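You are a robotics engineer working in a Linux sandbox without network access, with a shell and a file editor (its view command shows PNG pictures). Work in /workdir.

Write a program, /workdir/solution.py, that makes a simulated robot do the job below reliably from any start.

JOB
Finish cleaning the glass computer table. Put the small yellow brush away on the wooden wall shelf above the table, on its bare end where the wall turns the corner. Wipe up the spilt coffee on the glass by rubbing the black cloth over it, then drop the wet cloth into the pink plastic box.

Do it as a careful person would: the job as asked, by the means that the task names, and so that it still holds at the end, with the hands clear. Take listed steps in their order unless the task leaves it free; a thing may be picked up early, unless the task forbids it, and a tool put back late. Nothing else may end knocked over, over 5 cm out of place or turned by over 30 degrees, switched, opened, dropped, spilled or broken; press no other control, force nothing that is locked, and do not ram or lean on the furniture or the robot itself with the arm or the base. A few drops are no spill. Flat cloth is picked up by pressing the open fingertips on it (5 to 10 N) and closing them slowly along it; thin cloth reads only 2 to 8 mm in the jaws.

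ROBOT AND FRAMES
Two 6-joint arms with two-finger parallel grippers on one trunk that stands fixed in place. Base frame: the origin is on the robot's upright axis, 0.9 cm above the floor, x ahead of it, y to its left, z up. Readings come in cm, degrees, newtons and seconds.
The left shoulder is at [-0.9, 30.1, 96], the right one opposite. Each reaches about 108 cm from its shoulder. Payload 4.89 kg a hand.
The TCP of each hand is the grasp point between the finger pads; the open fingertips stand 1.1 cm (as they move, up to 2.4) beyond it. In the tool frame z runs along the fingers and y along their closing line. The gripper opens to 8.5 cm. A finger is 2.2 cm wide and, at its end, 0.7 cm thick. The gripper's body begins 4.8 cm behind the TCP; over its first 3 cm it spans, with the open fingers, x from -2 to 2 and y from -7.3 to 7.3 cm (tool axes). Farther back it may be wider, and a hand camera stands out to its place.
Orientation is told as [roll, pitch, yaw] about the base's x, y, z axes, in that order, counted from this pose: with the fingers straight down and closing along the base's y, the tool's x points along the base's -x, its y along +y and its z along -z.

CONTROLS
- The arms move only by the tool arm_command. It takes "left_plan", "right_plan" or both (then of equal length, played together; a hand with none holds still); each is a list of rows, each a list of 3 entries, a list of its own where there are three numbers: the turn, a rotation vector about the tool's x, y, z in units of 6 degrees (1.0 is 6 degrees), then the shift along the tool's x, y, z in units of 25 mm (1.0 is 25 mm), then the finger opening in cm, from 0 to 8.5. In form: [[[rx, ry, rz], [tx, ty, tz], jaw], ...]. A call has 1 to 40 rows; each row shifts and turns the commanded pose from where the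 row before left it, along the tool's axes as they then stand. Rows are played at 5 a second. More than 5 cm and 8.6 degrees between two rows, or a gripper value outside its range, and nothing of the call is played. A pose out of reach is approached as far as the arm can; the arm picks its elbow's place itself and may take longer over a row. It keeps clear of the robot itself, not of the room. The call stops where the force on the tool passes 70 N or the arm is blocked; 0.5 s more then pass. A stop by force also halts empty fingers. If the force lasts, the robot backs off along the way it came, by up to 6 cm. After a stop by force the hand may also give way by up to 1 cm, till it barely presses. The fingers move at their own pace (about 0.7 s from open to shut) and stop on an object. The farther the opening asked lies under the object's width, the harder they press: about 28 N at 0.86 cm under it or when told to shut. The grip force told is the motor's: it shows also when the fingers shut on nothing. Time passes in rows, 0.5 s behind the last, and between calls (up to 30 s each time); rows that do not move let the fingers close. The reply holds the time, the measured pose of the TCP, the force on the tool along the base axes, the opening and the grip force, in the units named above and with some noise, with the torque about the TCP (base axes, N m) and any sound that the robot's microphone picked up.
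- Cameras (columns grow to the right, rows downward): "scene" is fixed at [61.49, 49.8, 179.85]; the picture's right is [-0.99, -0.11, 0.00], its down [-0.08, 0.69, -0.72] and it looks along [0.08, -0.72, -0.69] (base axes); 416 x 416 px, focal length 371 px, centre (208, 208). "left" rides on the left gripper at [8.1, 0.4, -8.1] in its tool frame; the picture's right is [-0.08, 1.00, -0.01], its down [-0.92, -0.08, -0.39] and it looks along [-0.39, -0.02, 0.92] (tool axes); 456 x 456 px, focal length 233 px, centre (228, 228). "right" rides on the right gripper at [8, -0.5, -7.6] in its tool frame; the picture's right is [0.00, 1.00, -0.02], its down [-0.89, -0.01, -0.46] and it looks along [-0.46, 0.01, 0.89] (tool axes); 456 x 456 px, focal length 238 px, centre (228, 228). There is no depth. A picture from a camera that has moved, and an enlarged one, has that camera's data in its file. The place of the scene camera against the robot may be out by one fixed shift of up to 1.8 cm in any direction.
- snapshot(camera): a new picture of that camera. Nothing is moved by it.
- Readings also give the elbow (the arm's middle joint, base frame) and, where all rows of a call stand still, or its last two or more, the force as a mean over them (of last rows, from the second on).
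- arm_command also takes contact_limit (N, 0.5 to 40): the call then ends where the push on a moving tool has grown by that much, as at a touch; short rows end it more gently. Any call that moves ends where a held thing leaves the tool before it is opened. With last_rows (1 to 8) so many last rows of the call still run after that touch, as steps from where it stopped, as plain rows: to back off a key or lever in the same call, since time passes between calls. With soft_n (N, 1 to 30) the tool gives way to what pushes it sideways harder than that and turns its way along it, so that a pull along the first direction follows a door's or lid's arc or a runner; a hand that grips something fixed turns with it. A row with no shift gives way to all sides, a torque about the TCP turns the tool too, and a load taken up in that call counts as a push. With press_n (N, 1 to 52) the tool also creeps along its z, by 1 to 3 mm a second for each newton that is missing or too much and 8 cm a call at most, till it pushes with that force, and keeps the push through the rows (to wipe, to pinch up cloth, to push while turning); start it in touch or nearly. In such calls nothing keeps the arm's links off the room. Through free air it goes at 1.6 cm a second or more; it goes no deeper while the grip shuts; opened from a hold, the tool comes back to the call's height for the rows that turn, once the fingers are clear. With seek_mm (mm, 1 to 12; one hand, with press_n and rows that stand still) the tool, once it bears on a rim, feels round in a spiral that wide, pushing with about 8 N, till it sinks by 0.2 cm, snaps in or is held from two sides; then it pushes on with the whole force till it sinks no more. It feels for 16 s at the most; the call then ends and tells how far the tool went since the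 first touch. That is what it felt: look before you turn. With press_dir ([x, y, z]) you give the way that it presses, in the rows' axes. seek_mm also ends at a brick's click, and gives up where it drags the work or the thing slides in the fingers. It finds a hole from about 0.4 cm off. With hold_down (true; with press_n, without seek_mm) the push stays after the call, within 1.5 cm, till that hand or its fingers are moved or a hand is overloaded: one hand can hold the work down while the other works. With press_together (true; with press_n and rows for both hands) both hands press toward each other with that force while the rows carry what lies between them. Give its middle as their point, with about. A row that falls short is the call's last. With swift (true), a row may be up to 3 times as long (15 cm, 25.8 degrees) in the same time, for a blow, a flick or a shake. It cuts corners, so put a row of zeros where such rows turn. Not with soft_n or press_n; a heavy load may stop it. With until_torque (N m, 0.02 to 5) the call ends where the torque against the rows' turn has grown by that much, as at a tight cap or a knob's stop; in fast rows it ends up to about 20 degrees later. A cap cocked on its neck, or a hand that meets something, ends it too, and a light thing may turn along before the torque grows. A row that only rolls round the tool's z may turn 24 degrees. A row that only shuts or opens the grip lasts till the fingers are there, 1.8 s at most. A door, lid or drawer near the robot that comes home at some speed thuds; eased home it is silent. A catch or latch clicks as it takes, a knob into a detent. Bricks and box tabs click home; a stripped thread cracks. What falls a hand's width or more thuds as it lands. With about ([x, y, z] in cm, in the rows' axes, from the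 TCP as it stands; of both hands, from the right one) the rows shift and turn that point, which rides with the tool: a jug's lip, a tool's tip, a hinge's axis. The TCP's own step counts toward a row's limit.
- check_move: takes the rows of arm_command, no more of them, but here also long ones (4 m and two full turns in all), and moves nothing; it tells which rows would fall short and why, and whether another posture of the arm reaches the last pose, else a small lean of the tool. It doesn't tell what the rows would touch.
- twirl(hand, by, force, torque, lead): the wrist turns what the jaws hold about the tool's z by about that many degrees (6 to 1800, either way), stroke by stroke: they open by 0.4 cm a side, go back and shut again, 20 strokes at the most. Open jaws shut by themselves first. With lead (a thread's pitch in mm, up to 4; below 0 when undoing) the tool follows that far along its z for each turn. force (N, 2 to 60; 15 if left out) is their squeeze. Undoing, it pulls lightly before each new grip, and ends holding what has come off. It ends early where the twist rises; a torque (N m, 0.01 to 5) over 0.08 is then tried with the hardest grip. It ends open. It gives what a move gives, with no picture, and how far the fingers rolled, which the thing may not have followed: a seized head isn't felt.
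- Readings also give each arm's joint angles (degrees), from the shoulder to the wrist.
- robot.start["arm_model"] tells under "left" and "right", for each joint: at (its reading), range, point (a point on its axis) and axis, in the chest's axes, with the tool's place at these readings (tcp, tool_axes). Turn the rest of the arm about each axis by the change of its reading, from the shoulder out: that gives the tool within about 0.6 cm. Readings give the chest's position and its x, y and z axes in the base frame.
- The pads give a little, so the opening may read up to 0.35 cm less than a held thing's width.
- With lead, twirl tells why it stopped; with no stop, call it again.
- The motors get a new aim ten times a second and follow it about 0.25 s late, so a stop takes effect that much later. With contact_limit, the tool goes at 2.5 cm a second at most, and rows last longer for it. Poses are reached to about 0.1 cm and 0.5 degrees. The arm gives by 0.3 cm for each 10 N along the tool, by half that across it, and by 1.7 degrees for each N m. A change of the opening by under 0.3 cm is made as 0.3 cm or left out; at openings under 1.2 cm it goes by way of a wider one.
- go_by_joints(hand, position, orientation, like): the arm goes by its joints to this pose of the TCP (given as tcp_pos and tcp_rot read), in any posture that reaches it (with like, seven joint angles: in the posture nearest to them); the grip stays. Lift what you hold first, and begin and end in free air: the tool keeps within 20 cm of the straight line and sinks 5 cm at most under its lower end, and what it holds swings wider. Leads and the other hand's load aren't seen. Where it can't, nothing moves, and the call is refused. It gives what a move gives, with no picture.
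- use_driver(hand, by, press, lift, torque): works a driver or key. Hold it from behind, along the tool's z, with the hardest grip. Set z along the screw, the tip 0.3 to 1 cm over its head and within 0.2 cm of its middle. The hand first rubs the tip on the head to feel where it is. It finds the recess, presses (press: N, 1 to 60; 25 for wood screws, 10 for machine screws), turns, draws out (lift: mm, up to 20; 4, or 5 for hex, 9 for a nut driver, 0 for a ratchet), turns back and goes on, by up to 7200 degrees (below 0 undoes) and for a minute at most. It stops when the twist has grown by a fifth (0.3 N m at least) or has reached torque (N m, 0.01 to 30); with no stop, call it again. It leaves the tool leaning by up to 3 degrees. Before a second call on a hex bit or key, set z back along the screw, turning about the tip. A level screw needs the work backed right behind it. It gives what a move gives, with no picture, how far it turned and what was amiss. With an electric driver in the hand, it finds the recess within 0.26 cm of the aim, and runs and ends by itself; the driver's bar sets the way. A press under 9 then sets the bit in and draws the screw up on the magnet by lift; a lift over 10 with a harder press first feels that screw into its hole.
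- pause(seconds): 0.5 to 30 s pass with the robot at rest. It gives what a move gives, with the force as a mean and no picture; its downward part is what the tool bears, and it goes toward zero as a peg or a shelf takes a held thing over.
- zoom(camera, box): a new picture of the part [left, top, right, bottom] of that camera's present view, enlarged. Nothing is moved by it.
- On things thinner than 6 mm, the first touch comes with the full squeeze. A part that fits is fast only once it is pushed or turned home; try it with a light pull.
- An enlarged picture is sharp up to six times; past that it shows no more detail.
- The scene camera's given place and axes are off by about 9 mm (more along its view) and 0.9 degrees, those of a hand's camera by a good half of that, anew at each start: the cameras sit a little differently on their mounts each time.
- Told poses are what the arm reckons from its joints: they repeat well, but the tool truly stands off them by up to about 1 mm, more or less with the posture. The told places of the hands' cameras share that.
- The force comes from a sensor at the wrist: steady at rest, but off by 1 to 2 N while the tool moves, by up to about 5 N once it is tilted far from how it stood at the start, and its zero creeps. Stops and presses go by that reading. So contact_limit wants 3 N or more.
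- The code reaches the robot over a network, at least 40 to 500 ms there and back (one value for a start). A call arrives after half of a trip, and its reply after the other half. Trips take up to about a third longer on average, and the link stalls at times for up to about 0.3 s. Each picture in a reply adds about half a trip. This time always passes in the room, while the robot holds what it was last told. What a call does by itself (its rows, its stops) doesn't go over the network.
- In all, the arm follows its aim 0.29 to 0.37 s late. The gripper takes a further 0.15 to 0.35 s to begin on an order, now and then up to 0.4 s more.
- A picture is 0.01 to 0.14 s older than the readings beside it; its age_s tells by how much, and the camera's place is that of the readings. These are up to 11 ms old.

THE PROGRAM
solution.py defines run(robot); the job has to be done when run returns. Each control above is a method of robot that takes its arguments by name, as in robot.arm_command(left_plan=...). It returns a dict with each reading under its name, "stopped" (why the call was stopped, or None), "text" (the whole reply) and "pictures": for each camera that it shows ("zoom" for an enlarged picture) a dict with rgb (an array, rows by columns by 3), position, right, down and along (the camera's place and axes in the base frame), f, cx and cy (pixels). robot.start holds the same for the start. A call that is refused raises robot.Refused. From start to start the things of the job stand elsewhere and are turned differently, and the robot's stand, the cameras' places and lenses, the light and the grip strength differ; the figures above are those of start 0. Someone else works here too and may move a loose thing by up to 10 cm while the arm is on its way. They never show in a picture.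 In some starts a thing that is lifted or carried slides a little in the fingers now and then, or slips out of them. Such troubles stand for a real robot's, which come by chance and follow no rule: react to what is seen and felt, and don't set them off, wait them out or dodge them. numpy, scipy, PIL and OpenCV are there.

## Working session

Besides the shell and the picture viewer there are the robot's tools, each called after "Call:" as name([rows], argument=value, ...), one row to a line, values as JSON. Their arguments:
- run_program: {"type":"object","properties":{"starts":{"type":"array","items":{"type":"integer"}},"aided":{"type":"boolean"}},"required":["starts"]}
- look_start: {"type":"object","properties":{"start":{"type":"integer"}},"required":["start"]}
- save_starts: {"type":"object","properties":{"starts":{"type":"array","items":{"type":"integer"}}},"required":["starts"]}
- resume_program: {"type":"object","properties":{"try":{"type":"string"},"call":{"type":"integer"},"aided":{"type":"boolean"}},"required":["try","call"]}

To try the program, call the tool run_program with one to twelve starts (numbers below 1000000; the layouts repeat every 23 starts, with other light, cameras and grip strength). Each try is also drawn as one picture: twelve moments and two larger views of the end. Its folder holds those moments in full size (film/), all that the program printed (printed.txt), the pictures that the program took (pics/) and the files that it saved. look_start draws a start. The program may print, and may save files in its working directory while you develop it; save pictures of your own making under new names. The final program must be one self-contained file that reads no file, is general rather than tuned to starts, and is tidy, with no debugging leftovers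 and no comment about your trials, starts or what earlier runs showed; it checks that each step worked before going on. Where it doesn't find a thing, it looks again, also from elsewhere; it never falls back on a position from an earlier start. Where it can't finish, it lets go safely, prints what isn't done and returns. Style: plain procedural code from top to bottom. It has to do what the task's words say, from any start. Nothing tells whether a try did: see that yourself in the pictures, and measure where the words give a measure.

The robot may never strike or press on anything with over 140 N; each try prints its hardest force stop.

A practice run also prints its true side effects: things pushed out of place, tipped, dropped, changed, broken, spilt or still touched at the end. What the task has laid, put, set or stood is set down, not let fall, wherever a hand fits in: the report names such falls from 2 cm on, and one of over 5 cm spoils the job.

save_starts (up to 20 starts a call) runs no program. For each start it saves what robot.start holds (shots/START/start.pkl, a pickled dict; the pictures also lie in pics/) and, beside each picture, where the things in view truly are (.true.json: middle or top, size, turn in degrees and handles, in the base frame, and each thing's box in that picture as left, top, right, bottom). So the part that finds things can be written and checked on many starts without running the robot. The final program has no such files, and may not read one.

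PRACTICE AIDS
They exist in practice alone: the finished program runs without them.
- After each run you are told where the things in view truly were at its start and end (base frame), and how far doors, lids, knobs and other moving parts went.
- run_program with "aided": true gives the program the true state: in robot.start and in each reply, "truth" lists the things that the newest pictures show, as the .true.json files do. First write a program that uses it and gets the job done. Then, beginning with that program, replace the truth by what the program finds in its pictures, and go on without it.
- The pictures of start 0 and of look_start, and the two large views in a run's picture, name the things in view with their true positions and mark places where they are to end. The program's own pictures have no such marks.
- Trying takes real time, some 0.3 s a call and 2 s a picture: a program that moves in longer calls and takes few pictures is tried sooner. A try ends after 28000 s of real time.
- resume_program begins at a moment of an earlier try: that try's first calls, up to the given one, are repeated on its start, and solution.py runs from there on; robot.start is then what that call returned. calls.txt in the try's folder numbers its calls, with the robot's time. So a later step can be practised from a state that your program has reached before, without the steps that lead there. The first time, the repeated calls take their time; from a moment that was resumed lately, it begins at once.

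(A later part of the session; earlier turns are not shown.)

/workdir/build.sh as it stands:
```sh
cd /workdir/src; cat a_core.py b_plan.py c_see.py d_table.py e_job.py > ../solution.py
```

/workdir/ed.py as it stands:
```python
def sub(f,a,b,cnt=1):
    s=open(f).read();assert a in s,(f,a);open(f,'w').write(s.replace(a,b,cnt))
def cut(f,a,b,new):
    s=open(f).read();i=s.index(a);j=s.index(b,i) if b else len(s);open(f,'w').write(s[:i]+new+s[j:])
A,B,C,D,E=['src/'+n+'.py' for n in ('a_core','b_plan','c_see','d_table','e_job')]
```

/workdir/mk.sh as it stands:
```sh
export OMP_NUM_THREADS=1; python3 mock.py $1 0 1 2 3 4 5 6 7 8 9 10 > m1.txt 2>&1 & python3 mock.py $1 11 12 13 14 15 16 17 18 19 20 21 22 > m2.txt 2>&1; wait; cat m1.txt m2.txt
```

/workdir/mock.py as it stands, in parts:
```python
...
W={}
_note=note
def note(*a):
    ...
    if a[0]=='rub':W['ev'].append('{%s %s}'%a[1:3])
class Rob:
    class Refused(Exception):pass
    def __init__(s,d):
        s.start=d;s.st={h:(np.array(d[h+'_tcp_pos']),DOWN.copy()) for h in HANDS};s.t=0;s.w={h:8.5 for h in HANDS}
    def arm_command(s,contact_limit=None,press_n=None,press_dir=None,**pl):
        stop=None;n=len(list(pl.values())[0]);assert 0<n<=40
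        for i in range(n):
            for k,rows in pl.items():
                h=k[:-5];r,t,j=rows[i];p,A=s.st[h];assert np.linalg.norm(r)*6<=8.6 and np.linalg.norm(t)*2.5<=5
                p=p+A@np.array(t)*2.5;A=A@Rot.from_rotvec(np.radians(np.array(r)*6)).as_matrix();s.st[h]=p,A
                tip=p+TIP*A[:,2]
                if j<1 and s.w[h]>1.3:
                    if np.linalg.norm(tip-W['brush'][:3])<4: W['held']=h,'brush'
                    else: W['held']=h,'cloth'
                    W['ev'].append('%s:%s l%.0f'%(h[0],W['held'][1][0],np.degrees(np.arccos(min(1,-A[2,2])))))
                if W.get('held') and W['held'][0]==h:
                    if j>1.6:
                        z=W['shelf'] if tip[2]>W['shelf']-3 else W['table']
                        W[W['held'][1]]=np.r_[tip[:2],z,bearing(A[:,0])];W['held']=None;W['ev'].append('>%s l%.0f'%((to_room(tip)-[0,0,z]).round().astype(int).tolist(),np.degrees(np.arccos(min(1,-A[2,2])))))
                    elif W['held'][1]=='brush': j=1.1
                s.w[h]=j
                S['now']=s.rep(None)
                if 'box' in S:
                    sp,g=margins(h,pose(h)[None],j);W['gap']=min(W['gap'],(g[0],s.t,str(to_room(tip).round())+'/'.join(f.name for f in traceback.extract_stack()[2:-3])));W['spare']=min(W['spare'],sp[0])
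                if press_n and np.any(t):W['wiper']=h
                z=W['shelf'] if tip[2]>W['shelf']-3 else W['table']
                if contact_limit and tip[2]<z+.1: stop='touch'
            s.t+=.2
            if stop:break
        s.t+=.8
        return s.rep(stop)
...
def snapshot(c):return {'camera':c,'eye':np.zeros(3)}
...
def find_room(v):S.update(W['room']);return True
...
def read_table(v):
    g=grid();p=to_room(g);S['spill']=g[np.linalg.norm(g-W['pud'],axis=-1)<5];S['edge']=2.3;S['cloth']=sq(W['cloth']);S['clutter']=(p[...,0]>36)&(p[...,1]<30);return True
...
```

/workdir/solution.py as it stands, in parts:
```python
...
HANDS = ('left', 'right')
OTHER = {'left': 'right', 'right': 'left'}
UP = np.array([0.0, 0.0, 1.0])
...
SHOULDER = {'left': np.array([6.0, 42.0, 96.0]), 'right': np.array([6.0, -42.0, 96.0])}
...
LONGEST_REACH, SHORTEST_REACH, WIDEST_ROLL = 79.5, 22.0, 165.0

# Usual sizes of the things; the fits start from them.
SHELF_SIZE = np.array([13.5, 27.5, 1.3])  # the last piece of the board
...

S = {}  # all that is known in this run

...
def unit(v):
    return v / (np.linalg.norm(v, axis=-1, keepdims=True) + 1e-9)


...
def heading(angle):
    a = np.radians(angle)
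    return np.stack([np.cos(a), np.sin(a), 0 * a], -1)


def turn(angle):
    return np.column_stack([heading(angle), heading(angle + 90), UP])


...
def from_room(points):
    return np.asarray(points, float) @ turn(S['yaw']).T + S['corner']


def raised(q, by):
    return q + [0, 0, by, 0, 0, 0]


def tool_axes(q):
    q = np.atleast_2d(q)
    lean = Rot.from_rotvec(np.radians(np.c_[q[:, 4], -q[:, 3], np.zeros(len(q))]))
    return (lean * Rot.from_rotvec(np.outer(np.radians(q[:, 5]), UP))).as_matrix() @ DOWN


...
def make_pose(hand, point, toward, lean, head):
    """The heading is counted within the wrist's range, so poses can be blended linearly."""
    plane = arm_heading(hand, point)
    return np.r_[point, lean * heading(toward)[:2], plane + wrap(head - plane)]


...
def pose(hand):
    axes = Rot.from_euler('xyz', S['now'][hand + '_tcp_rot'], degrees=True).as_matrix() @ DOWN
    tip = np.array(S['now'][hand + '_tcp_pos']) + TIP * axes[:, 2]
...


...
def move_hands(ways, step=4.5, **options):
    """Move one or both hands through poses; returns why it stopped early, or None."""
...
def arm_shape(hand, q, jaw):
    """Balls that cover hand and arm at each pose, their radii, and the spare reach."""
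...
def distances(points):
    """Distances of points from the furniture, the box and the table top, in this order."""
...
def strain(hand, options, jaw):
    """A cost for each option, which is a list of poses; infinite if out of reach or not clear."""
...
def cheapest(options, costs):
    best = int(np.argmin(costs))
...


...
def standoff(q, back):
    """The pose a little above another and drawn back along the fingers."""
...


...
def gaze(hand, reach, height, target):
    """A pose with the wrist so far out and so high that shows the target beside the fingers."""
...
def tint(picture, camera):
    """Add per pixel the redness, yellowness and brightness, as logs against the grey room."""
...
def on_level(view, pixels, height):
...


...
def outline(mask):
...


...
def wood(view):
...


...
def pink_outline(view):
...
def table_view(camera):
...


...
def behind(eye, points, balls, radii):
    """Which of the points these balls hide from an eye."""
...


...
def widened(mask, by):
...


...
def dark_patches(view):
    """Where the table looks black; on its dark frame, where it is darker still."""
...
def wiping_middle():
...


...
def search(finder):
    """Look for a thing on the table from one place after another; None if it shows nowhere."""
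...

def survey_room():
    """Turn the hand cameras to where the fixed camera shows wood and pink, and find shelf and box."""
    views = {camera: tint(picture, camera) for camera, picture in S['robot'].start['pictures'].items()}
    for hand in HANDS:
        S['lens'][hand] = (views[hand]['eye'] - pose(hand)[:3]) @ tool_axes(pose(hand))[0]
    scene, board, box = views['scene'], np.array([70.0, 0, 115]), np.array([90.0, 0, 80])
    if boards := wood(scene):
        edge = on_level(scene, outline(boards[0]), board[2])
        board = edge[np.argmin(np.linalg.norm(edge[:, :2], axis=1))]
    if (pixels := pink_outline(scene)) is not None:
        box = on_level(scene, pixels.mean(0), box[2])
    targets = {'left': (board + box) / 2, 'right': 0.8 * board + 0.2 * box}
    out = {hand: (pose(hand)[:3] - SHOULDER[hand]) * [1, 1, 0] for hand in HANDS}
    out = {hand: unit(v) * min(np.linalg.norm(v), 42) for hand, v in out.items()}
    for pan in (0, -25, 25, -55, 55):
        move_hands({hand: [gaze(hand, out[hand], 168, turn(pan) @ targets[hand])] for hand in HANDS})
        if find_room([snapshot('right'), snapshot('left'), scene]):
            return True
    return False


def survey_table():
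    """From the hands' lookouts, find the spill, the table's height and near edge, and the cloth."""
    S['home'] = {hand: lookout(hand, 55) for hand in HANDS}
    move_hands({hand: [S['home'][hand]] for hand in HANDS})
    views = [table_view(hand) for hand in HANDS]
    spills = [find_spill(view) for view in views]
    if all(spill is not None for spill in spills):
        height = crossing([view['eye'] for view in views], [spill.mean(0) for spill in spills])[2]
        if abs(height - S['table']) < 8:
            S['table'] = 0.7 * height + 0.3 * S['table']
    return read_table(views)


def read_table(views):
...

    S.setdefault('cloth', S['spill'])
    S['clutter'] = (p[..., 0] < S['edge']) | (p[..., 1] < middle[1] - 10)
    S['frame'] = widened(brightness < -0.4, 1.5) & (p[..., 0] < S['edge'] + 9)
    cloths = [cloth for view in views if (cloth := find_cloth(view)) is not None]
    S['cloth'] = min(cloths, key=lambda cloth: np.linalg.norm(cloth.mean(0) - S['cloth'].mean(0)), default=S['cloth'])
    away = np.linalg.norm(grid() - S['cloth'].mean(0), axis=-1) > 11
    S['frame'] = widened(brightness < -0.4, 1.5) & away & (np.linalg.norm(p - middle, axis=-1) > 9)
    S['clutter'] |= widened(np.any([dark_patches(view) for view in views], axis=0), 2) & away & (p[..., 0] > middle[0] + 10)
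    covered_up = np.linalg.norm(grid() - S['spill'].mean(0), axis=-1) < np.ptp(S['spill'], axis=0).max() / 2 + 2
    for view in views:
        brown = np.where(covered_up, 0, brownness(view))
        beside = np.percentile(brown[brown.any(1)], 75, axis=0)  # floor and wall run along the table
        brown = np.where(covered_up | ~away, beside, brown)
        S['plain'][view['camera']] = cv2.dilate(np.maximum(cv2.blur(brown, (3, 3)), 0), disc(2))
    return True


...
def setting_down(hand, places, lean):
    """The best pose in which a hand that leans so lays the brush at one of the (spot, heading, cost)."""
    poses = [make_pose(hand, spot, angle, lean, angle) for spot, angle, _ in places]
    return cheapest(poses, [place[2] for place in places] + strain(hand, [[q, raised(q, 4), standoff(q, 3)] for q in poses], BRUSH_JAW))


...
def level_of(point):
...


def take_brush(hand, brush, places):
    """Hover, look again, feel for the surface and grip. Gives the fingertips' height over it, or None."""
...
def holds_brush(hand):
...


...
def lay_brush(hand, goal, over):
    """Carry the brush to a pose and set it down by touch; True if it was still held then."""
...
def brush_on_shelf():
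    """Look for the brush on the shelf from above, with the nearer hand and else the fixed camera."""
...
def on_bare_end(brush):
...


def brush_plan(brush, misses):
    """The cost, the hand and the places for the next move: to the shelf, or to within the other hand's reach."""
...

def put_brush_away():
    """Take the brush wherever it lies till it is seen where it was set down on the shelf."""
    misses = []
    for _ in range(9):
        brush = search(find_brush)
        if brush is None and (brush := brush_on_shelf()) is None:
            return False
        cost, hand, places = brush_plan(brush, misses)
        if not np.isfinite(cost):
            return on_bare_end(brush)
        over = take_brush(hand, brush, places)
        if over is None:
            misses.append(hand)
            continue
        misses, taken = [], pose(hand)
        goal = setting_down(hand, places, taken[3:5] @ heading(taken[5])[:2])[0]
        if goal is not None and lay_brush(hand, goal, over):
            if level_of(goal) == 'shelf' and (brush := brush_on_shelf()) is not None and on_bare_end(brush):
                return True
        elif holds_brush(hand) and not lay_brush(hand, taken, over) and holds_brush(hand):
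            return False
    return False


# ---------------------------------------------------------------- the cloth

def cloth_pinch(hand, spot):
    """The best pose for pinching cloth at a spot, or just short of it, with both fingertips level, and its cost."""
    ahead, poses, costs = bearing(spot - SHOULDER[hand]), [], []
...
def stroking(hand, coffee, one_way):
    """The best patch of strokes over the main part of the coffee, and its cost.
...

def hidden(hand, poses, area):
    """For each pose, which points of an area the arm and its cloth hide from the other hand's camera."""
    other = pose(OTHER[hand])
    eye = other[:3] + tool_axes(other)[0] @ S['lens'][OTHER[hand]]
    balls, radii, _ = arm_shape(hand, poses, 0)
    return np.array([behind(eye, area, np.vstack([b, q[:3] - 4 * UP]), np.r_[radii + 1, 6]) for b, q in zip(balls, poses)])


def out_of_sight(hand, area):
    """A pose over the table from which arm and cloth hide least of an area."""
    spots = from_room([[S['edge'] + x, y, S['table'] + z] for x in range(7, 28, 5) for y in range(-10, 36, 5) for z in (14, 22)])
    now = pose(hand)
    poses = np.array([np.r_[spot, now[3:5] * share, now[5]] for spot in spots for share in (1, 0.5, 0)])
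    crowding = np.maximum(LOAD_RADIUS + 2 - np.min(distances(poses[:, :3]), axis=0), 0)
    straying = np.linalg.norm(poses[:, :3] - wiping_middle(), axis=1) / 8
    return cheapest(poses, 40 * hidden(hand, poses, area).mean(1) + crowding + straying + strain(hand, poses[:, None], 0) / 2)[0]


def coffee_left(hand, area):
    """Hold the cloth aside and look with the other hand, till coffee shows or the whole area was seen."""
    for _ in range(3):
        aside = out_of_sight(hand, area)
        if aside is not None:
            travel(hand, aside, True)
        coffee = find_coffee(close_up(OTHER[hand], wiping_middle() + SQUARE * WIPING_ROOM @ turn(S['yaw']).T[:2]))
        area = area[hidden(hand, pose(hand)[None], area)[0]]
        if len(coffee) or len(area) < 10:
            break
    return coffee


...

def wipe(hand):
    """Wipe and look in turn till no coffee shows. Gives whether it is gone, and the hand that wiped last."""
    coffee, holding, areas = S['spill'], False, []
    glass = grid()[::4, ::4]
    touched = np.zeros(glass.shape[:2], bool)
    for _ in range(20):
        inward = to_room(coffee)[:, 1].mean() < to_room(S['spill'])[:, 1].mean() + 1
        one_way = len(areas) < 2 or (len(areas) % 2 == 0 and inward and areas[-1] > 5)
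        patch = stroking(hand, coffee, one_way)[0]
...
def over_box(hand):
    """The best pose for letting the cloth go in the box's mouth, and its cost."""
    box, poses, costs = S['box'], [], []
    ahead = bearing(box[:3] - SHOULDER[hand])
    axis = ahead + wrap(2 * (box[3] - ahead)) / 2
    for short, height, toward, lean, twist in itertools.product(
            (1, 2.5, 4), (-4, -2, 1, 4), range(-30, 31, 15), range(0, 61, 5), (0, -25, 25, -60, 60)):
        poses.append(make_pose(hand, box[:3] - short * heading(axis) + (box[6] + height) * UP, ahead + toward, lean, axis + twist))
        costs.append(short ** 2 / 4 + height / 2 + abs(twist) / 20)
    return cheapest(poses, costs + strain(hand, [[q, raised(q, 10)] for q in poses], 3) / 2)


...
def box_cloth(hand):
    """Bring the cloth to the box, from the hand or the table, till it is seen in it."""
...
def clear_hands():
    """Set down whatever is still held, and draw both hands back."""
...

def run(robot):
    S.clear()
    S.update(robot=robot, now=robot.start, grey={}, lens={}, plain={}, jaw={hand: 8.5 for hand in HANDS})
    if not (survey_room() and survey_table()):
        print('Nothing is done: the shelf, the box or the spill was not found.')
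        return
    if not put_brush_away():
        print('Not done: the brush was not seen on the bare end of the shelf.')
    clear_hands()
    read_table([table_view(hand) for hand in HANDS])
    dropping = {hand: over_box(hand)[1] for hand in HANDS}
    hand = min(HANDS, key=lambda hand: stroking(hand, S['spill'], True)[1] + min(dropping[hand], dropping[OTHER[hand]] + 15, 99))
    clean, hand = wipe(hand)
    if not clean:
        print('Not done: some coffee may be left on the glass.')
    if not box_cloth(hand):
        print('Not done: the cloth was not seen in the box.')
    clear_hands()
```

```bash
cd /workdir && cat > tidy2.py <<'EOF'
from ed import *
cut(E,"def survey_room","def survey_table",'''def survey_room():
    """Turn the hand cameras to where the fixed camera shows wood and pink, and pan till shelf and box are found."""
    views = {camera: tint(picture, camera) for camera, picture in S['robot'].start['pictures'].items()}
    for hand in HANDS:
        S['lens'][hand] = (views[hand]['eye'] - pose(hand)[:3]) @ tool_axes(pose(hand))[0]
    scene = views['scene']
    board, box = (LONGEST_REACH * heading(0) + height * UP for height in FURNITURE_HEIGHTS)  # else straight ahead
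    if boards := wood(scene):
        edge = on_level(scene, outline(boards[0]), board[2])
        board = edge[np.argmin(np.linalg.norm(edge[:, :2], axis=1))]
    if (pixels := pink_outline(scene)) is not None:
        box = on_level(scene, pixels.mean(0), box[2])
    targets = {'left': (board + box) / 2, 'right': 0.8 * board + 0.2 * box}
    out = {hand: (pose(hand)[:3] - SHOULDER[hand]) * [1, 1, 0] for hand in HANDS}
    out = {hand: unit(v) * min(np.linalg.norm(v), 42) for hand, v in out.items()}
    for pan in (0, -25, 25, -55, 55):
        move_hands({hand: [gaze(hand, out[hand], SURVEY_HEIGHT, turn(pan) @ targets[hand])] for hand in HANDS})
        if find_room([snapshot('right'), snapshot('left'), scene]):
            return True
    return False


''')
cut(A,"# Usual sizes","S = {}",'''# Usual sizes of such things; the first look and the fits begin from them.
FURNITURE_HEIGHTS = 115.0, 80.0  # of a wall shelf, and of things on a table
SHELF_SIZE = np.array([13.5, 27.5, 1.3])  # the last piece of the board
HANDLE = 12.0, 1.4  # length and width, of the brush
BOX_SIZE = np.array([19.0, 12.0, 11.0])
LOAD_RADIUS = 9.0  # of the brush or the cloth in a hand

# Shapes of unit size.
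SQUARE = np.array(list(itertools.product((-1, 0, 1), (-1, 1))))
CUBE = np.array(list(itertools.product((-0.5, 0.5), (-0.5, 0.5), (0.0, 1.0))))
TUB = np.vstack([CUBE * cut * np.where(CUBE[:, 2:] > 0, 1, [0.9, 0.85, 1]) for cut in ([1, 0.8, 1], [0.87, 1, 1])])

SURVEY_HEIGHT = 168.0  # of the wrists while they look round
CELL = 0.25  # of the top views of the table
BRUSH_JAW, CLOTH_JAW = 3.8, 5.0  # openings before the grip
WIPE_FORCE = 7.0  # newtons
WIPING_ROOM = np.array([14.0, 21.0])  # half the size of the part of the glass that is checked

''')
sub(A,"S = {}  # all that is known in this run","S = {}  # the newest readings, and all that has been seen and felt of the room")
sub(E,"""    S['clutter'] |= widened(np.any([dark_patches(view) for view in views], axis=0), 2) & away & (p[..., 0] > middle[0] + 10)
""","""    dark = np.any([dark_patches(view) for view in views], axis=0)
    S['clutter'] |= widened(dark, 2) & away & (p[..., 0] > middle[0] + 10)

""")
sub(E,"""    return cheapest(poses, [place[2] for place in places] + strain(hand, [[q, raised(q, 4), standoff(q, 3)] for q in poses], BRUSH_JAW))
""","""    options = [[q, raised(q, 4), standoff(q, 3)] for q in poses]
    return cheapest(poses, [place[2] for place in places] + strain(hand, options, BRUSH_JAW))
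""")
cut(E,"def hidden","def coffee_left",'''def hidden(hand, poses, area):
    """For each pose, which points of an area the arm and its cloth hide from the other hand's camera."""
    other = pose(OTHER[hand])
    eye = other[:3] + tool_axes(other)[0] @ S['lens'][OTHER[hand]]
    arms, radii, _ = arm_shape(hand, poses, 0)
    return np.array([behind(eye, area, np.vstack([balls, q[:3] - 4 * UP]), np.r_[radii + 1, 6])
                     for balls, q in zip(arms, poses)])


def out_of_sight(hand, area):
    """A pose over the table from which arm and cloth hide least of an area."""
    spots = from_room([[S['edge'] + x, y, S['table'] + z]
                       for x, y, z in itertools.product(range(7, 28, 5), range(-10, 36, 5), (14, 22))])
    now = pose(hand)
    poses = np.array([np.r_[spot, now[3:5] * share, now[5]] for spot in spots for share in (1, 0.5, 0)])
    hiding = 40 * hidden(hand, poses, area).mean(1)
    crowding = np.maximum(LOAD_RADIUS + 2 - np.min(distances(poses[:, :3]), axis=0), 0)
    straying = np.linalg.norm(poses[:, :3] - wiping_middle(), axis=1) / 8
    return cheapest(poses, hiding + crowding + straying + strain(hand, poses[:, None], 0) / 2)[0]


''')
sub(E,"""        poses.append(make_pose(hand, box[:3] - short * heading(axis) + (box[6] + height) * UP, ahead + toward, lean, axis + twist))
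""","""        point = box[:3] - short * heading(axis) + (box[6] + height) * UP
        poses.append(make_pose(hand, point, ahead + toward, lean, axis + twist))
""")
cut(E,"def put_brush_away","# ---------------------------------------------------------------- the cloth",'''def put_brush_away():
    """Take the brush wherever it lies till it is set down on the shelf's bare end and has stayed there."""
    misses, shelved = [], False
    for _ in range(9):
        brush = search(find_brush)
        if brush is None and (brush := brush_on_shelf()) is None:
            return shelved  # felt to land on the shelf, and not back on the table
        if shelved and on_bare_end(brush):
            return True
        cost, hand, places = brush_plan(brush, misses)
        if not np.isfinite(cost):
            return on_bare_end(brush)
        over, shelved = take_brush(hand, brush, places), False
        if over is None:
            misses.append(hand)
            continue
        misses, taken = [], pose(hand)
        goal = setting_down(hand, places, taken[3:5] @ heading(taken[5])[:2])[0]
        if goal is not None and lay_brush(hand, goal, over):
            shelved = level_of(goal) == 'shelf'
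            if shelved and (brush := brush_on_shelf()) is not None and on_bare_end(brush):
                return True
        elif holds_brush(hand) and not lay_brush(hand, taken, over) and holds_brush(hand):
            return False
    return False


''')
cut(E,"def run(robot)",None,'''def run(robot):
    S.clear()
    S.update(robot=robot, now=robot.start, grey={}, lens={}, plain={}, jaw={hand: 8.5 for hand in HANDS})
    if not (survey_room() and survey_table()):
        print('Nothing is done: the shelf, the box or the spill was not found.')
        return

    shelved = put_brush_away()
    clear_hands()
    if not shelved:
        print('Not done: the brush is not on the shelf, the coffee is not wiped up, the cloth is not in the box.')
        return

    read_table([table_view(hand) for hand in HANDS])
    clean, hand = wipe(wiping_hand())
    if not clean:
        print('Not done: coffee may be left on the glass.')

    if not box_cloth(hand):  # the box is the safe place for the wet cloth in any case
        print('Not done: the cloth was not seen in the box.')
    clear_hands()
''')
sub(E,"def wipe(hand):",'''def wiping_hand():
    """The hand that gets best at the spill, and then at the box or the other hand."""
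    dropping = {hand: over_box(hand)[1] for hand in HANDS}
    return min(HANDS, key=lambda hand: stroking(hand, S['spill'], True)[1]
               + min(dropping[hand], dropping[OTHER[hand]] + 15, 99))


def wipe(hand):''')
EOF
python3 tidy2.py && sh build.sh && awk 'length>120{print FILENAME": "FNR": "length}' solution.py; python3 -m pyflakes solution.py; python3 - <<'EOF'
s=open('/workdir/mock.py').read()
i=s.index('_note=note');j=s.index('class Rob')
open('/workdir/mock.py','w').write(s[:i]+s[j:])
from ed import sub
sub('/workdir/mock.py',"W['ev'].append('%s:%s l%.0f'%(h[0],W['held'][1][0],np.degrees(np.arccos(min(1,-A[2,2])))))","W['ev'].append('%s:%s l%.0f o%.0f'%(h[0],W['held'][1][0],np.degrees(np.arccos(min(1,-A[2,2]))),np.linalg.norm((tip-W[W['held'][1]][:3])[:2])))")
EOF
sh mk.sh | sed 's/@[^ ]*\[[^]]*\][^ ]*//' 
```

```text
0 t189 cpu10 gap2.7 sp-1.0 | r:b l15 o0 >[14, -9, 0] l15 l:c l25 o0 >[42, 42, 9] l30
1 t190 cpu9 gap2.4 sp-0.6 | r:b l15 o0 >[14, -9, 0] l15 l:c l25 o0 >[42, 42, 8] l15
2 t193 cpu17 gap2.6 sp-0.9 | r:b l10 o0 >[14, -9, 0] l10 l:c l25 o0 >[42, 42, 9] l30
3 t189 cpu9 gap2.5 sp-0.3 | r:b l15 o0 >[14, -11, 0] l15 l:c l25 o0 >[42, 42, 8] l15
4 t188 cpu9 gap3.1 sp-0.7 | r:b l25 o2 >[14, -14, 0] l25 l:c l25 o0 >[43, 42, 9] l20
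5 t192 cpu28 gap2.1 sp4.6 | r:b l0 o0 >[14, -14, 0] l0 r:c l25 o0 >[42, 42, 9] l0
6 t188 cpu8 gap2.8 sp0.7 | r:b l15 o0 >[14, -9, 0] l15 l:c l25 o0 >[42, 42, 9] l20
7 t204 cpu16 gap2.4 sp-0.7 | r:b l10 o0 >[14, -9, 0] l10 r:c l25 o0 >[42, 42, 15] l60
8 t215 cpu10 gap3.0 sp0.2 | l:b l0 o0 >[14, 32, 0] l0 r:b l20 o1 >[14, -11, 0] l20 l:c l25 o0 >[43, 42, 9] l25
9 t191 cpu13 gap2.4 sp-0.8 | r:b l15 o0 >[14, -11, 0] l15 l:c l25 o0 >[42, 42, 8] l25
10 t190 cpu16 gap2.5 sp0.3 | r:b l15 o0 >[14, -9, 0] l15 l:c l25 o0 >[43, 42, 10] l35
11 t190 cpu9 gap2.8 sp0.2 | r:b l15 o0 >[14, -11, 0] l15 l:c l25 o0 >[42, 42, 9] l20
12 t193 cpu9 gap2.9 sp-0.3 | r:b l10 o0 >[14, -9, 0] l10 l:c l25 o0 >[43, 42, 10] l30
13 t188 cpu7 gap2.4 sp-0.9 | r:b l15 o0 >[14, -9, 0] l15 l:c l25 o0 >[42, 42, 8] l15
14 t201 cpu15 gap2.3 sp-0.3 | r:b l10 o0 >[14, -9, 0] l10 r:c l25 o0 >[42, 42, 11] l45
15 t189 cpu10 gap2.7 sp-0.7 | r:b l15 o0 >[14, -11, 0] l15 l:c l25 o0 >[43, 42, 10] l30
16 t191 cpu17 gap2.7 sp-0.5 | r:b l15 o0 >[14, -11, 0] l15 l:c l25 o0 >[43, 42, 10] l35
17 t189 cpu9 gap2.3 sp-0.4 | r:b l15 o2 >[11, -9, 0] l15 l:c l25 o0 >[42, 42, 8] l30
18 t187 cpu10 gap3.0 sp-1.7 | r:b l20 o0 >[14, -11, 0] l20 l:c l25 o0 >[42, 42, 9] l10
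19 t190 cpu10 gap2.8 sp-0.1 | r:b l15 o0 >[14, -9, 0] l15 l:c l25 o0 >[43, 42, 9] l30
20 t218 cpu11 gap2.7 sp-1.4 | l:b l0 o0 >[14, 32, 0] l0 r:b l10 o1 >[14, -9, 0] l10 l:c l25 o0 >[42, 42, 9] l15
21 t192 cpu10 gap2.3 sp-0.4 | r:b l10 o0 >[14, -9, 0] l10 l:c l25 o0 >[42, 42, 8] l25
22 t215 cpu11 gap2.4 sp0.3 | l:b l0 o0 >[14, 32, 0] l0 r:b l15 o2 >[14, -9, 0] l15 l:c l25 o0 >[42, 42, 8] l20
python3.13: No module named pyflakes
```

Call:
run_program(starts=[161,162,163,164,165,166,167,168,169,170,171,172])

```text
start 161: the program ran to its end; ended at 300 s after 124 calls; force stops 0; side effects: none; picture: runs/016_start161/film.png
truly, at the start (base frame, cm): small yellow brush middle [65.7, 4.8, 74.7], turned 152.0 degrees; wooden wall shelf top [65.7, -44.1, 115.2], turned 173.0 degrees; black cleaning cloth middle [77.5, -8.9, 74.1], its own corners [[84.9, -2.2, 74.3], [70.4, -1.8, 74.2], [69.6, -15.0, 74.3], [82.7, -17.2, 74.1]], 100% lying open; pink plastic box middle [100.0, 7.5, 79.7], turned -97.0 degrees
truly, at the end (base frame, cm): small yellow brush middle [64.2, -38.5, 115.8], turned 128.0 degrees; wooden wall shelf top [65.7, -44.1, 115.2], turned 173.0 degrees; black cleaning cloth middle [98.2, 7.4, 75.2], its own corners [[99.3, 5.5, 74.5], [94.5, 5.7, 74.5], [97.5, 5.4, 74.5], [101.3, 6.8, 74.7]], 24% lying open; pink plastic box middle [100.0, 7.5, 79.7], turned -97.0 degrees; orange bristles middle [59.0, -32.6, 116.1], turned to -0.3 degrees (shut 0.0, open 75.0); orange bristles middle [58.8, -32.9, 115.9], turned to -0.1 degrees (shut 0.0, open 75.0); orange bristles middle [58.8, -32.9, 115.7], turned to 0.1 degrees (shut 0.0, open 75.0); orange bristles middle [59.3, -32.2, 116.1], turned to -0.4 degrees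 (shut 0.0, open 75.0); orange bristles middle [59.8, -32.0, 116.1], turned to -0.3 degrees (shut 0.0, open 75.0)
truly, parts that move: orange bristles turns from 0 (shut) to 75 (open) degrees: -0.4 at the start, -0.4 to -0.4 on the way, -0.4 at the end; orange bristles turns from 0 (shut) to 75 (open) degrees: -0.3 at the start, -0.3 to -0.3 on the way, -0.3 at the end; orange bristles turns from 0 (shut) to 75 (open) degrees: -0.3 at the start, -0.3 to -0.3 on the way, -0.3 at the end; orange bristles turns from 0 (shut) to 75 (open) degrees: -0.1 at the start, -0.1 to -0.1 on the way, -0.1 at the end; orange bristles turns from 0 (shut) to 75 (open) degrees: -0.1 at the start, -0.1 to -0.1 on the way, -0.1 at the end; right mouse button turns from 0 (shut) to 2 (open) degrees: -0 at the start, -0 to -0 on the way, -0 at the end; left mouse button turns from 0 (shut) to 2 (open) degrees: -0 at the start, -0 to -0 on the way, -0 at the end; orange bristles turns from 0 (shut) to 75 (open) degrees: -0.1 at the start, -0.1 to -0.1 on the way, -0.1 at the end

start 162: the program ran to its end; ended at 368 s after 136 calls; force stops 0; side effects: none; picture: runs/016_start162/film.png
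truly, at the start (base frame, cm): small yellow brush middle [64.6, 18.5, 75.4], turned -60.0 degrees; wooden wall shelf top [75.6, -32.8, 115.9], turned -175.0 degrees; black cleaning cloth middle [79.8, 4.1, 74.9], its own corners [[85.8, 12.1, 75.0], [71.5, 9.6, 74.9], [73.4, -3.6, 75.1], [86.7, -3.0, 74.9]], 100% lying open; pink plastic box middle [98.6, 24.7, 79.9], turned -85.0 degrees
truly, at the end (base frame, cm): small yellow brush middle [73.2, -28.0, 116.5], turned 141.0 degrees; wooden wall shelf top [75.6, -32.8, 115.9], turned -175.0 degrees; black cleaning cloth middle [96.8, 25.1, 76.2], its own corners [[99.9, 23.5, 75.2], [95.1, 21.8, 75.2], [92.4, 25.3, 75.2], [101.5, 24.7, 75.2]], 25% lying open; pink plastic box middle [98.6, 24.7, 79.9], turned -85.0 degrees; orange bristles middle [66.9, -23.5, 116.8], turned to -0.3 degrees (shut 0.0, open 75.0); orange bristles middle [67.1, -23.0, 116.8], turned to -0.4 degrees (shut 0.0, open 75.0)
truly, parts that move: orange bristles turns from 0 (shut) to 75 (open) degrees: -0.4 at the start, -0.4 to -0.3 on the way, -0.3 at the end; orange bristles turns from 0 (shut) to 75 (open) degrees: -0.3 at the start, -0.3 to -0.3 on the way, -0.3 at the end; orange bristles turns from 0 (shut) to 75 (open) degrees: -0.3 at the start, -0.4 to -0.3 on the way, -0.4 at the end; orange bristles turns from 0 (shut) to 75 (open) degrees: -0.1 at the start, -0.1 to -0.1 on the way, -0.1 at the end; right mouse button turns from 0 (shut) to 2 (open) degrees: -0 at the start, -0 to -0 on the way, -0 at the end; orange bristles turns from 0 (shut) to 75 (open) degrees: -0.1 at the start, -0.1 to -0.1 on the way, -0.1 at the end; orange bristles turns from 0 (shut) to 75 (open) degrees: -0.1 at the start, -0.1 to -0.1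 on the way, -0.1 at the end; orange bristles turns from 0 (shut) to 75 (open) degrees: -0.1 at the start, -0.1 to -0.1 on the way, -0.1 at the end

start 163: the program ran to its end; ended at 365 s after 136 calls; force stops 0; side effects: none; picture: runs/016_start163/film.png
truly, at the start (base frame, cm): small yellow brush middle [69.6, 2.0, 75.4], turned -72.0 degrees; wooden wall shelf top [78.6, -40.2, 115.9], turned -177.0 degrees; black cleaning cloth middle [84.4, -3.5, 74.9], its own corners [[90.7, 4.3, 75.0], [76.3, 2.3, 74.9], [77.6, -10.9, 75.1], [91.0, -10.9, 74.9]], 100% lying open; pink plastic box middle [103.9, 16.4, 80.4], turned -87.0 degrees
truly, at the end (base frame, cm): small yellow brush middle [76.3, -35.0, 116.5], turned -41.0 degrees; wooden wall shelf top [78.6, -40.2, 115.9], turned -177.0 degrees; black cleaning cloth middle [103.6, 16.6, 76.2], its own corners [[106.3, 15.5, 75.3], [101.8, 15.6, 75.4], [100.8, 14.0, 75.3], [107.8, 16.9, 75.4]], 17% lying open; pink plastic box middle [103.9, 16.4, 80.4], turned -87.0 degrees; orange bristles middle [81.4, -40.7, 116.7], turned to -0.1 degrees (shut 0.0, open 75.0)
truly, parts that move: orange bristles turns from 0 (shut) to 75 (open) degrees: -0.3 at the start, -0.4 to -0.3 on the way, -0.4 at the end; orange bristles turns from 0 (shut) to 75 (open) degrees: -0.4 at the start, -0.4 to -0.4 on the way, -0.4 at the end; orange bristles turns from 0 (shut) to 75 (open) degrees: -0.3 at the start, -0.3 to -0.3 on the way, -0.3 at the end; orange bristles turns from 0 (shut) to 75 (open) degrees: -0.1 at the start, -0.1 to -0.1 on the way, -0.1 at the end; orange bristles turns from 0 (shut) to 75 (open) degrees: -0.1 at the start, -0.1 to -0.1 on the way, -0.1 at the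 end; right mouse button turns from 0 (shut) to 2 (open) degrees: -0 at the start, -0 to -0 on the way, -0 at the end; left mouse button turns from 0 (shut) to 2 (open) degrees: -0 at the start, -0 to -0 on the way, -0 at the end; mouse scroll wheel turns from 0 (shut) to 360 (open) degrees: 0 at the start, 0 to 0 on the way, 0 at the end

start 164: the program ran to its end; ended at 322 s after 121 calls; force stops 0; side effects: none; picture: runs/016_start164/film.png
truly, at the start (base frame, cm): small yellow brush middle [63.7, 17.8, 75.8], turned 15.0 degrees; wooden wall shelf top [72.3, -36.8, 116.2], turned -177.0 degrees; black cleaning cloth middle [77.7, 0.0, 75.2], its own corners [[83.9, 7.9, 75.4], [69.5, 5.7, 75.2], [71.0, -7.5, 75.4], [84.3, -7.3, 75.2]], 100% lying open; pink plastic box middle [97.0, 20.1, 80.3], turned -87.0 degrees
truly, at the end (base frame, cm): small yellow brush middle [70.2, -34.3, 116.9], turned -71.0 degrees; wooden wall shelf top [72.3, -36.8, 116.2], turned -177.0 degrees; black cleaning cloth middle [95.4, 19.5, 76.6], its own corners [[98.3, 21.7, 75.6], [94.6, 17.0, 75.6], [92.3, 20.0, 75.6], [97.3, 18.7, 75.6]], 24% lying open; pink plastic box middle [97.0, 20.1, 80.3], turned -87.0 degrees
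truly, parts that move: orange bristles turns from 0 (shut) to 75 (open) degrees: -0.3 at the start, -0.3 to -0.3 on the way, -0.3 at the end; orange bristles turns from 0 (shut) to 75 (open) degrees: -0.3 at the start, -0.3 to -0.3 on the way, -0.3 at the end; orange bristles turns from 0 (shut) to 75 (open) degrees: -0.4 at the start, -0.4 to -0.4 on the way, -0.4 at the end; orange bristles turns from 0 (shut) to 75 (open) degrees: -0.1 at the start, -0.1 to -0.1 on the way, -0.1 at the end; orange bristles turns from 0 (shut) to 75 (open) degrees: -0.1 at the start, -0.1 to -0.1 on the way, -0.1 at the end; left mouse button turns from 0 (shut) to 2 (open) degrees: -0 at the start, -0 to -0 on the way, -0 at the end; right mouse button turns from 0 (shut) to 2 (open) degrees: -0 at the start, -0 to -0 on the way, -0 at the end; orange bristles turns from 0 (shut) to 75 (open) degrees: -0.2 at the start, -0.2 to -0.2 on the way, -0.2 at the end

start 165: the program ran to its end; ended at 400 s after 145 calls; force stops 0; side effects: none; picture: runs/016_start165/film.png
truly, at the start (base frame, cm): small yellow brush middle [87.6, 15.5, 74.7], turned 5.0 degrees; wooden wall shelf top [77.5, -30.6, 115.2], turned -174.0 degrees; black cleaning cloth middle [81.0, 6.4, 74.1], its own corners [[86.8, 14.6, 74.3], [72.6, 11.7, 74.1], [74.7, -1.4, 74.3], [88.0, -0.6, 74.1]], 100% lying open; pink plastic box middle [100.3, 27.3, 79.9], turned -84.0 degrees
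truly, at the end (base frame, cm): small yellow brush middle [77.2, -32.7, 115.8], turned -55.0 degrees; wooden wall shelf top [77.5, -30.6, 115.2], turned -174.0 degrees; black cleaning cloth middle [98.6, 27.8, 75.3], its own corners [[100.8, 29.0, 74.5], [93.8, 24.5, 74.9], [93.0, 26.1, 74.6], [102.5, 24.6, 74.5]], 34% lying open; pink plastic box middle [100.3, 27.3, 79.9], turned -84.0 degrees
truly, parts that move: orange bristles turns from 0 (shut) to 75 (open) degrees: -0.3 at the start, -0.3 to -0.3 on the way, -0.3 at the end; right mouse button turns from 0 (shut) to 2 (open) degrees: -0 at the start, -0 to -0 on the way, -0 at the end; left mouse button turns from 0 (shut) to 2 (open) degrees: -0 at the start, -0 to -0 on the way, -0 at the end; number pad enter key slides from 0 (shut) to 2 (open) mm: -0 at the start, -0 to -0 on the way, -0 at the end; number pad plus key slides from 0 (shut) to 2 (open) mm: -0 at the start, -0 to -0 on the way, -0 at the end; number pad point key slides from 0 (shut) to 2 (open) mm: -0 at the start, -0 to -0 on the way, -0 at the end; number pad three key slides from 0 (shut) to 2 (open) mm: -0 at the start, -0 to -0 on the way, -0 at the end; number pad minus key slides from 0 (shut) to 2 (open) mm: -0 at the start, -0 to -0 on the way, -0 at the end

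start 166: the program ran to its end; ended at 373 s after 130 calls; force stops 0; side effects: none; picture: runs/016_start166/film.png
truly, at the start (base frame, cm): small yellow brush middle [57.8, -51.2, 75.9], turned -93.0 degrees; wooden wall shelf top [17.5, -84.3, 116.4], turned 128.0 degrees; black cleaning cloth middle [50.7, -67.7, 75.3], its own corners [[60.7, -68.3, 75.5], [50.8, -57.7, 75.4], [40.8, -66.5, 75.5], [48.6, -77.4, 75.3]], 100% lying open; pink plastic box middle [78.2, -72.1, 80.8], turned -142.0 degrees
truly, at the end (base frame, cm): small yellow brush middle [15.6, -86.5, 117.0], turned -96.0 degrees; wooden wall shelf top [17.5, -84.3, 116.4], turned 128.0 degrees; black cleaning cloth middle [77.1, -70.8, 76.6], its own corners [[77.1, -71.7, 75.7], [77.9, -68.0, 75.7], [77.8, -68.6, 75.7], [76.9, -72.8, 75.7]], 17% lying open; pink plastic box middle [78.2, -72.1, 80.8], turned -142.0 degrees
truly, parts that move: orange bristles turns from 0 (shut) to 75 (open) degrees: -0.3 at the start, -0.3 to -0.3 on the way, -0.3 at the end; orange bristles turns from 0 (shut) to 75 (open) degrees: -0.4 at the start, -0.4 to -0.4 on the way, -0.4 at the end; orange bristles turns from 0 (shut) to 75 (open) degrees: -0.3 at the start, -0.3 to -0.3 on the way, -0.3 at the end; orange bristles turns from 0 (shut) to 75 (open) degrees: -0.1 at the start, -0.1 to -0.1 on the way, -0.1 at the end; right mouse button turns from 0 (shut) to 2 (open) degrees: -0 at the start, -0 to -0 on the way, -0 at the end; left mouse button turns from 0 (shut) to 2 (open) degrees: -0 at the start, -0 to -0 on the way, -0 at the end; orange bristles turns from 0 (shut) to 75 (open) degrees: -0.1 at the start, -0.1 to -0.1 on the way, -0.1 at the end; number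 pad enter key slides from 0 (shut) to 2 (open) mm: -0 at the start, -0 to -0 on the way, -0 at the end

start 167: the program ran to its end; ended at 314 s after 124 calls; force stops 0; side effects: none; picture: runs/016_start167/film.png
truly, at the start (base frame, cm): small yellow brush middle [70.9, 21.1, 75.4], turned -126.0 degrees; wooden wall shelf top [77.4, -30.5, 115.9], turned -175.0 degrees; black cleaning cloth middle [81.7, 6.4, 74.8], its own corners [[87.6, 14.4, 75.0], [73.3, 11.8, 74.8], [75.2, -1.3, 75.0], [88.5, -0.7, 74.8]], 100% lying open; pink plastic box middle [100.3, 27.0, 80.3], turned -85.0 degrees
truly, at the end (base frame, cm): small yellow brush middle [76.1, -26.5, 116.5], turned 140.0 degrees; wooden wall shelf top [77.4, -30.5, 115.9], turned -175.0 degrees; black cleaning cloth middle [99.8, 26.9, 76.3], its own corners [[101.9, 29.7, 75.2], [98.5, 24.1, 75.3], [96.7, 26.8, 75.2], [101.1, 24.8, 75.3]], 27% lying open; pink plastic box middle [100.3, 27.0, 80.3], turned -85.0 degrees; orange bristles middle [69.8, -21.9, 116.8], turned to -0.3 degrees (shut 0.0, open 75.0); orange bristles middle [69.7, -22.2, 116.6], turned to -0.1 degrees (shut 0.0, open 75.0); orange bristles middle [70.1, -21.4, 116.8], turned to -0.4 degrees (shut 0.0, open 75.0)
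truly, parts that move: orange bristles turns from 0 (shut) to 75 (open) degrees: -0.4 at the start, -0.4 to -0.4 on the way, -0.4 at the end; orange bristles turns from 0 (shut) to 75 (open) degrees: -0.3 at the start, -0.3 to -0.3 on the way, -0.3 at the end; orange bristles turns from 0 (shut) to 75 (open) degrees: -0.3 at the start, -0.3 to -0.3 on the way, -0.3 at the end; orange bristles turns from 0 (shut) to 75 (open) degrees: -0.1 at the start, -0.1 to -0.1 on the way, -0.1 at the end; right mouse button turns from 0 (shut) to 2 (open) degrees: -0 at the start, -0 to -0 on the way, -0 at the end; left mouse button turns from 0 (shut) to 2 (open) degrees: -0 at the start, -0 to -0 on the way, -0 at the end; orange bristles turns from 0 (shut) to 75 (open) degrees: -0.1 at the start, -0.1 to -0.1 on the way, -0.1 at the end; number pad enter key slides from 0 (shut) to 2 (open) mm: -0 at the start, -0 to -0 on the way, -0 at the end

start 168: the program ran to its end; ended at 442 s after 155 calls; force stops 0; side effects: black cloth on the floor; picture: runs/016_start168/film.png
truly, at the start (base frame, cm): small yellow brush middle [79.9, 3.9, 76.0], turned 57.0 degrees; wooden wall shelf top [71.2, -49.0, 116.5], turned 174.0 degrees; black cleaning cloth middle [82.4, -13.5, 75.4], its own corners [[89.7, -6.7, 75.6], [75.2, -6.5, 75.4], [74.6, -19.8, 75.6], [87.8, -21.8, 75.4]], 100% lying open; pink plastic box middle [104.6, 3.3, 80.7], turned -96.0 degrees
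truly, at the end (base frame, cm): small yellow brush middle [70.4, -43.5, 117.1], turned -51.0 degrees; wooden wall shelf top [71.2, -49.0, 116.5], turned 174.0 degrees; black cleaning cloth middle [41.1, -33.8, 0.9], its own corners [[43.2, -39.1, 0.5], [36.7, -34.0, 0.4], [37.0, -32.5, 0.6], [45.2, -37.8, 0.5]], 32% lying open; pink plastic box middle [104.6, 3.3, 80.7], turned -96.0 degrees; orange bristles middle [74.5, -49.9, 117.3], turned to -0.2 degrees (shut 0.0, open 75.0); orange bristles middle [74.5, -49.9, 117.1], turned to 0.1 degrees (shut 0.0, open 75.0); orange bristles middle [74.9, -49.8, 117.4], turned to -0.3 degrees (shut 0.0, open 75.0)
truly, parts that move: orange bristles turns from 0 (shut) to 75 (open) degrees: -0.3 at the start, -0.3 to -0.3 on the way, -0.3 at the end; orange bristles turns from 0 (shut) to 75 (open) degrees: -0.4 at the start, -0.4 to -0.4 on the way, -0.4 at the end; orange bristles turns from 0 (shut) to 75 (open) degrees: -0.3 at the start, -0.3 to -0.3 on the way, -0.3 at the end; orange bristles turns from 0 (shut) to 75 (open) degrees: -0.1 at the start, -0.1 to -0.1 on the way, -0.1 at the end; orange bristles turns from 0 (shut) to 75 (open) degrees: -0.1 at the start, -0.1 to -0.1 on the way, -0.1 at the end; orange bristles turns from 0 (shut) to 75 (open) degrees: 0.1 at the start, 0.1 to 0.1 on the way, 0.1 at the end; right mouse button turns from 0 (shut) to 2 (open) degrees: -0 at the start, -0 to -0 on the way, -0 at the end; left mouse button turns from 0 (shut) to 2 (open) degrees: -0 at the start, -0 to -0 on the way, -0 at the end
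Not done: the cloth was not seen in the box.

start 169: the program ran to its end; ended at 368 s after 137 calls; force stops 0; side effects: none; picture: runs/016_start169/film.png
truly, at the start (base frame, cm): small yellow brush middle [72.4, 16.6, 75.3], turned 129.0 degrees; wooden wall shelf top [72.0, -35.0, 115.7], turned 180.0 degrees; black cleaning cloth middle [79.7, 1.3, 74.7], its own corners [[86.3, 8.8, 74.9], [71.9, 7.5, 74.7], [72.5, -5.7, 74.9], [85.9, -6.4, 74.7]], 100% lying open; pink plastic box middle [101.2, 19.9, 80.4], turned -90.0 degrees
truly, at the end (base frame, cm): small yellow brush middle [71.5, -32.0, 116.4], turned 132.0 degrees; wooden wall shelf top [72.0, -35.0, 115.7], turned 180.0 degrees; black cleaning cloth middle [99.7, 19.6, 76.0], its own corners [[100.9, 18.8, 75.1], [95.8, 17.2, 75.1], [97.3, 19.3, 75.1], [103.7, 17.7, 75.7]], 23% lying open; pink plastic box middle [101.2, 19.9, 80.4], turned -90.0 degrees; orange bristles middle [65.8, -26.8, 116.6], turned to -0.1 degrees (shut 0.0, open 75.0); orange bristles middle [65.7, -26.7, 116.3], turned to 0.1 degrees (shut 0.0, open 75.0); orange bristles middle [65.9, -26.4, 116.7], turned to -0.3 degrees (shut 0.0, open 75.0); orange bristles middle [66.2, -26.0, 116.7], turned to -0.4 degrees (shut 0.0, open 75.0)
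truly, parts that move: orange bristles turns from 0 (shut) to 75 (open) degrees: -0.4 at the start, -0.4 to -0.4 on the way, -0.4 at the end; orange bristles turns from 0 (shut) to 75 (open) degrees: -0.3 at the start, -0.3 to -0.3 on the way, -0.3 at the end; orange bristles turns from 0 (shut) to 75 (open) degrees: -0.3 at the start, -0.3 to -0.3 on the way, -0.3 at the end; orange bristles turns from 0 (shut) to 75 (open) degrees: -0.1 at the start, -0.1 to -0.1 on the way, -0.1 at the end; orange bristles turns from 0 (shut) to 75 (open) degrees: -0.1 at the start, -0.1 to -0.1 on the way, -0.1 at the end; right mouse button turns from 0 (shut) to 2 (open) degrees: -0 at the start, -0 to -0 on the way, -0 at the end; left mouse button turns from 0 (shut) to 2 (open) degrees: -0 at the start, -0 to -0 on the way, -0 at the end; number pad enter key slides from 0 (shut) to 2 (open) mm: -0 at the start, -0 to -0 on the way, -0 at the end

start 170: the program ran to its end; ended at 430 s after 143 calls; force stops 0; side effects: none; picture: runs/016_start170/film.png
truly, at the start (base frame, cm): small yellow brush middle [82.4, 13.5, 75.9], turned 174.0 degrees; wooden wall shelf top [74.2, -39.9, 116.4], turned -179.0 degrees; black cleaning cloth middle [80.9, -3.3, 75.4], its own corners [[87.4, 4.3, 75.5], [72.9, 2.7, 75.4], [74.0, -10.6, 75.6], [87.3, -10.9, 75.4]], 100% lying open; pink plastic box middle [100.9, 16.0, 80.5], turned -89.0 degrees
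truly, at the end (base frame, cm): small yellow brush middle [81.5, 13.6, 75.9], turned 179.0 degrees; wooden wall shelf top [74.2, -39.9, 116.4], turned -179.0 degrees; black cleaning cloth middle [80.9, -3.3, 75.4], its own corners [[87.4, 4.3, 75.5], [72.9, 2.7, 75.4], [74.0, -10.6, 75.6], [87.3, -10.9, 75.4]], 100% lying open; pink plastic box middle [100.9, 16.0, 80.5], turned -89.0 degrees
truly, parts that move: orange bristles turns from 0 (shut) to 75 (open) degrees: -0.4 at the start, -0.4 to -0.4 on the way, -0.4 at the end; orange bristles turns from 0 (shut) to 75 (open) degrees: -0.3 at the start, -0.4 to -0.3 on the way, -0.4 at the end; orange bristles turns from 0 (shut) to 75 (open) degrees: -0.3 at the start, -0.3 to -0.3 on the way, -0.3 at the end; orange bristles turns from 0 (shut) to 75 (open) degrees: -0.1 at the start, -0.1 to -0.1 on the way, -0.1 at the end; right mouse button turns from 0 (shut) to 2 (open) degrees: -0 at the start, -0 to -0 on the way, -0 at the end; left mouse button turns from 0 (shut) to 2 (open) degrees: -0 at the start, -0 to -0 on the way, -0 at the end; number pad enter key slides from 0 (shut) to 2 (open) mm: -0 at the start, -0 to -0 on the way, -0 at the end; number pad point key slides from 0 (shut) to 2 (open) mm: -0 at the start, -0 to -0 on the way, -0 at the end
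Not done: the brush is not on the shelf, the coffee is not wiped up, the cloth is not in the box.

start 171: the program ran to its end; ended at 392 s after 133 calls; force stops 0; side effects: none; picture: runs/016_start171/film.png
truly, at the start (base frame, cm): small yellow brush middle [79.6, 14.0, 76.5], turned 19.0 degrees; wooden wall shelf top [77.2, -37.9, 117.0], turned -179.0 degrees; black cleaning cloth middle [83.9, -1.4, 76.0], its own corners [[90.4, 6.3, 76.2], [75.9, 4.6, 76.0], [76.9, -8.6, 76.2], [90.3, -8.9, 76.0]], 100% lying open; pink plastic box middle [104.9, 17.7, 81.8], turned -89.0 degrees
truly, at the end (base frame, cm): small yellow brush middle [77.0, -34.7, 117.6], turned -43.0 degrees; wooden wall shelf top [77.2, -37.9, 117.0], turned -179.0 degrees; black cleaning cloth middle [104.3, 18.7, 77.6], its own corners [[108.4, 17.8, 76.4], [101.2, 17.5, 76.8], [101.5, 18.2, 76.4], [106.4, 20.3, 76.4]], 19% lying open; pink plastic box middle [104.9, 17.7, 81.8], turned -89.0 degrees
truly, parts that move: orange bristles turns from 0 (shut) to 75 (open) degrees: -0.3 at the start, -0.3 to -0.3 on the way, -0.3 at the end; orange bristles turns from 0 (shut) to 75 (open) degrees: -0.4 at the start, -0.4 to -0.4 on the way, -0.4 at the end; orange bristles turns from 0 (shut) to 75 (open) degrees: -0.3 at the start, -0.3 to -0.3 on the way, -0.3 at the end; orange bristles turns from 0 (shut) to 75 (open) degrees: -0.1 at the start, -0.1 to -0.1 on the way, -0.1 at the end; orange bristles turns from 0 (shut) to 75 (open) degrees: -0.1 at the start, -0.1 to -0.1 on the way, -0.1 at the end; right mouse button turns from 0 (shut) to 2 (open) degrees: -0 at the start, -0 to -0 on the way, -0 at the end; left mouse button turns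 from 0 (shut) to 2 (open) degrees: -0 at the start, -0 to -0 on the way, -0 at the end; number pad enter key slides from 0 (shut) to 2 (open) mm: -0 at the start, -0 to -0 on the way, -0 at the end

start 172: the program ran to its end; ended at 354 s after 136 calls; force stops 0; side effects: none; picture: runs/016_start172/film.png
truly, at the start (base frame, cm): small yellow brush middle [74.9, 17.8, 75.9], turned -122.0 degrees; wooden wall shelf top [76.5, -34.2, 116.4], turned -175.0 degrees; black cleaning cloth middle [80.7, 2.8, 75.3], its own corners [[86.7, 10.8, 75.5], [72.4, 8.2, 75.3], [74.3, -4.9, 75.5], [87.6, -4.3, 75.3]], 100% lying open; pink plastic box middle [99.4, 23.4, 80.7], turned -85.0 degrees
truly, at the end (base frame, cm): small yellow brush middle [75.0, -29.8, 117.0], turned 139.0 degrees; wooden wall shelf top [76.5, -34.2, 116.4], turned -175.0 degrees; black cleaning cloth middle [98.9, 22.9, 76.6], its own corners [[98.8, 25.6, 75.7], [96.1, 21.5, 75.7], [96.3, 22.2, 75.9], [100.5, 21.8, 75.7]], 17% lying open; pink plastic box middle [99.4, 23.4, 80.7], turned -85.0 degrees; orange bristles middle [68.7, -25.1, 117.2], turned to -0.3 degrees (shut 0.0, open 75.0); orange bristles middle [68.6, -25.5, 117.0], turned to -0.1 degrees (shut 0.0, open 75.0); orange bristles middle [68.9, -24.7, 117.3], turned to -0.4 degrees (shut 0.0, open 75.0); orange bristles middle [69.3, -24.4, 117.3], turned to -0.3 degrees (shut 0.0, open 75.0)
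truly, parts that move: orange bristles turns from 0 (shut) to 75 (open) degrees: -0.4 at the start, -0.4 to -0.4 on the way, -0.4 at the end; orange bristles turns from 0 (shut) to 75 (open) degrees: -0.3 at the start, -0.4 to -0.3 on the way, -0.4 at the end; orange bristles turns from 0 (shut) to 75 (open) degrees: -0.3 at the start, -0.3 to -0.3 on the way, -0.3 at the end; orange bristles turns from 0 (shut) to 75 (open) degrees: -0.1 at the start, -0.1 to -0.1 on the way, -0.1 at the end; right mouse button turns from 0 (shut) to 2 (open) degrees: -0 at the start, -0 to -0 on the way, -0 at the end; left mouse button turns from 0 (shut) to 2 (open) degrees: -0 at the start, -0 to -0 on the way, -0 at the end; number pad enter key slides from 0 (shut) to 2 (open) mm: -0 at the start, -0 to -0 on the way, -0 at the end; orange bristles turns from 0 (shut) to 75 (open) degrees: -0.1 at the start, -0.1 to -0.1 on the way, -0.1 at the end
```

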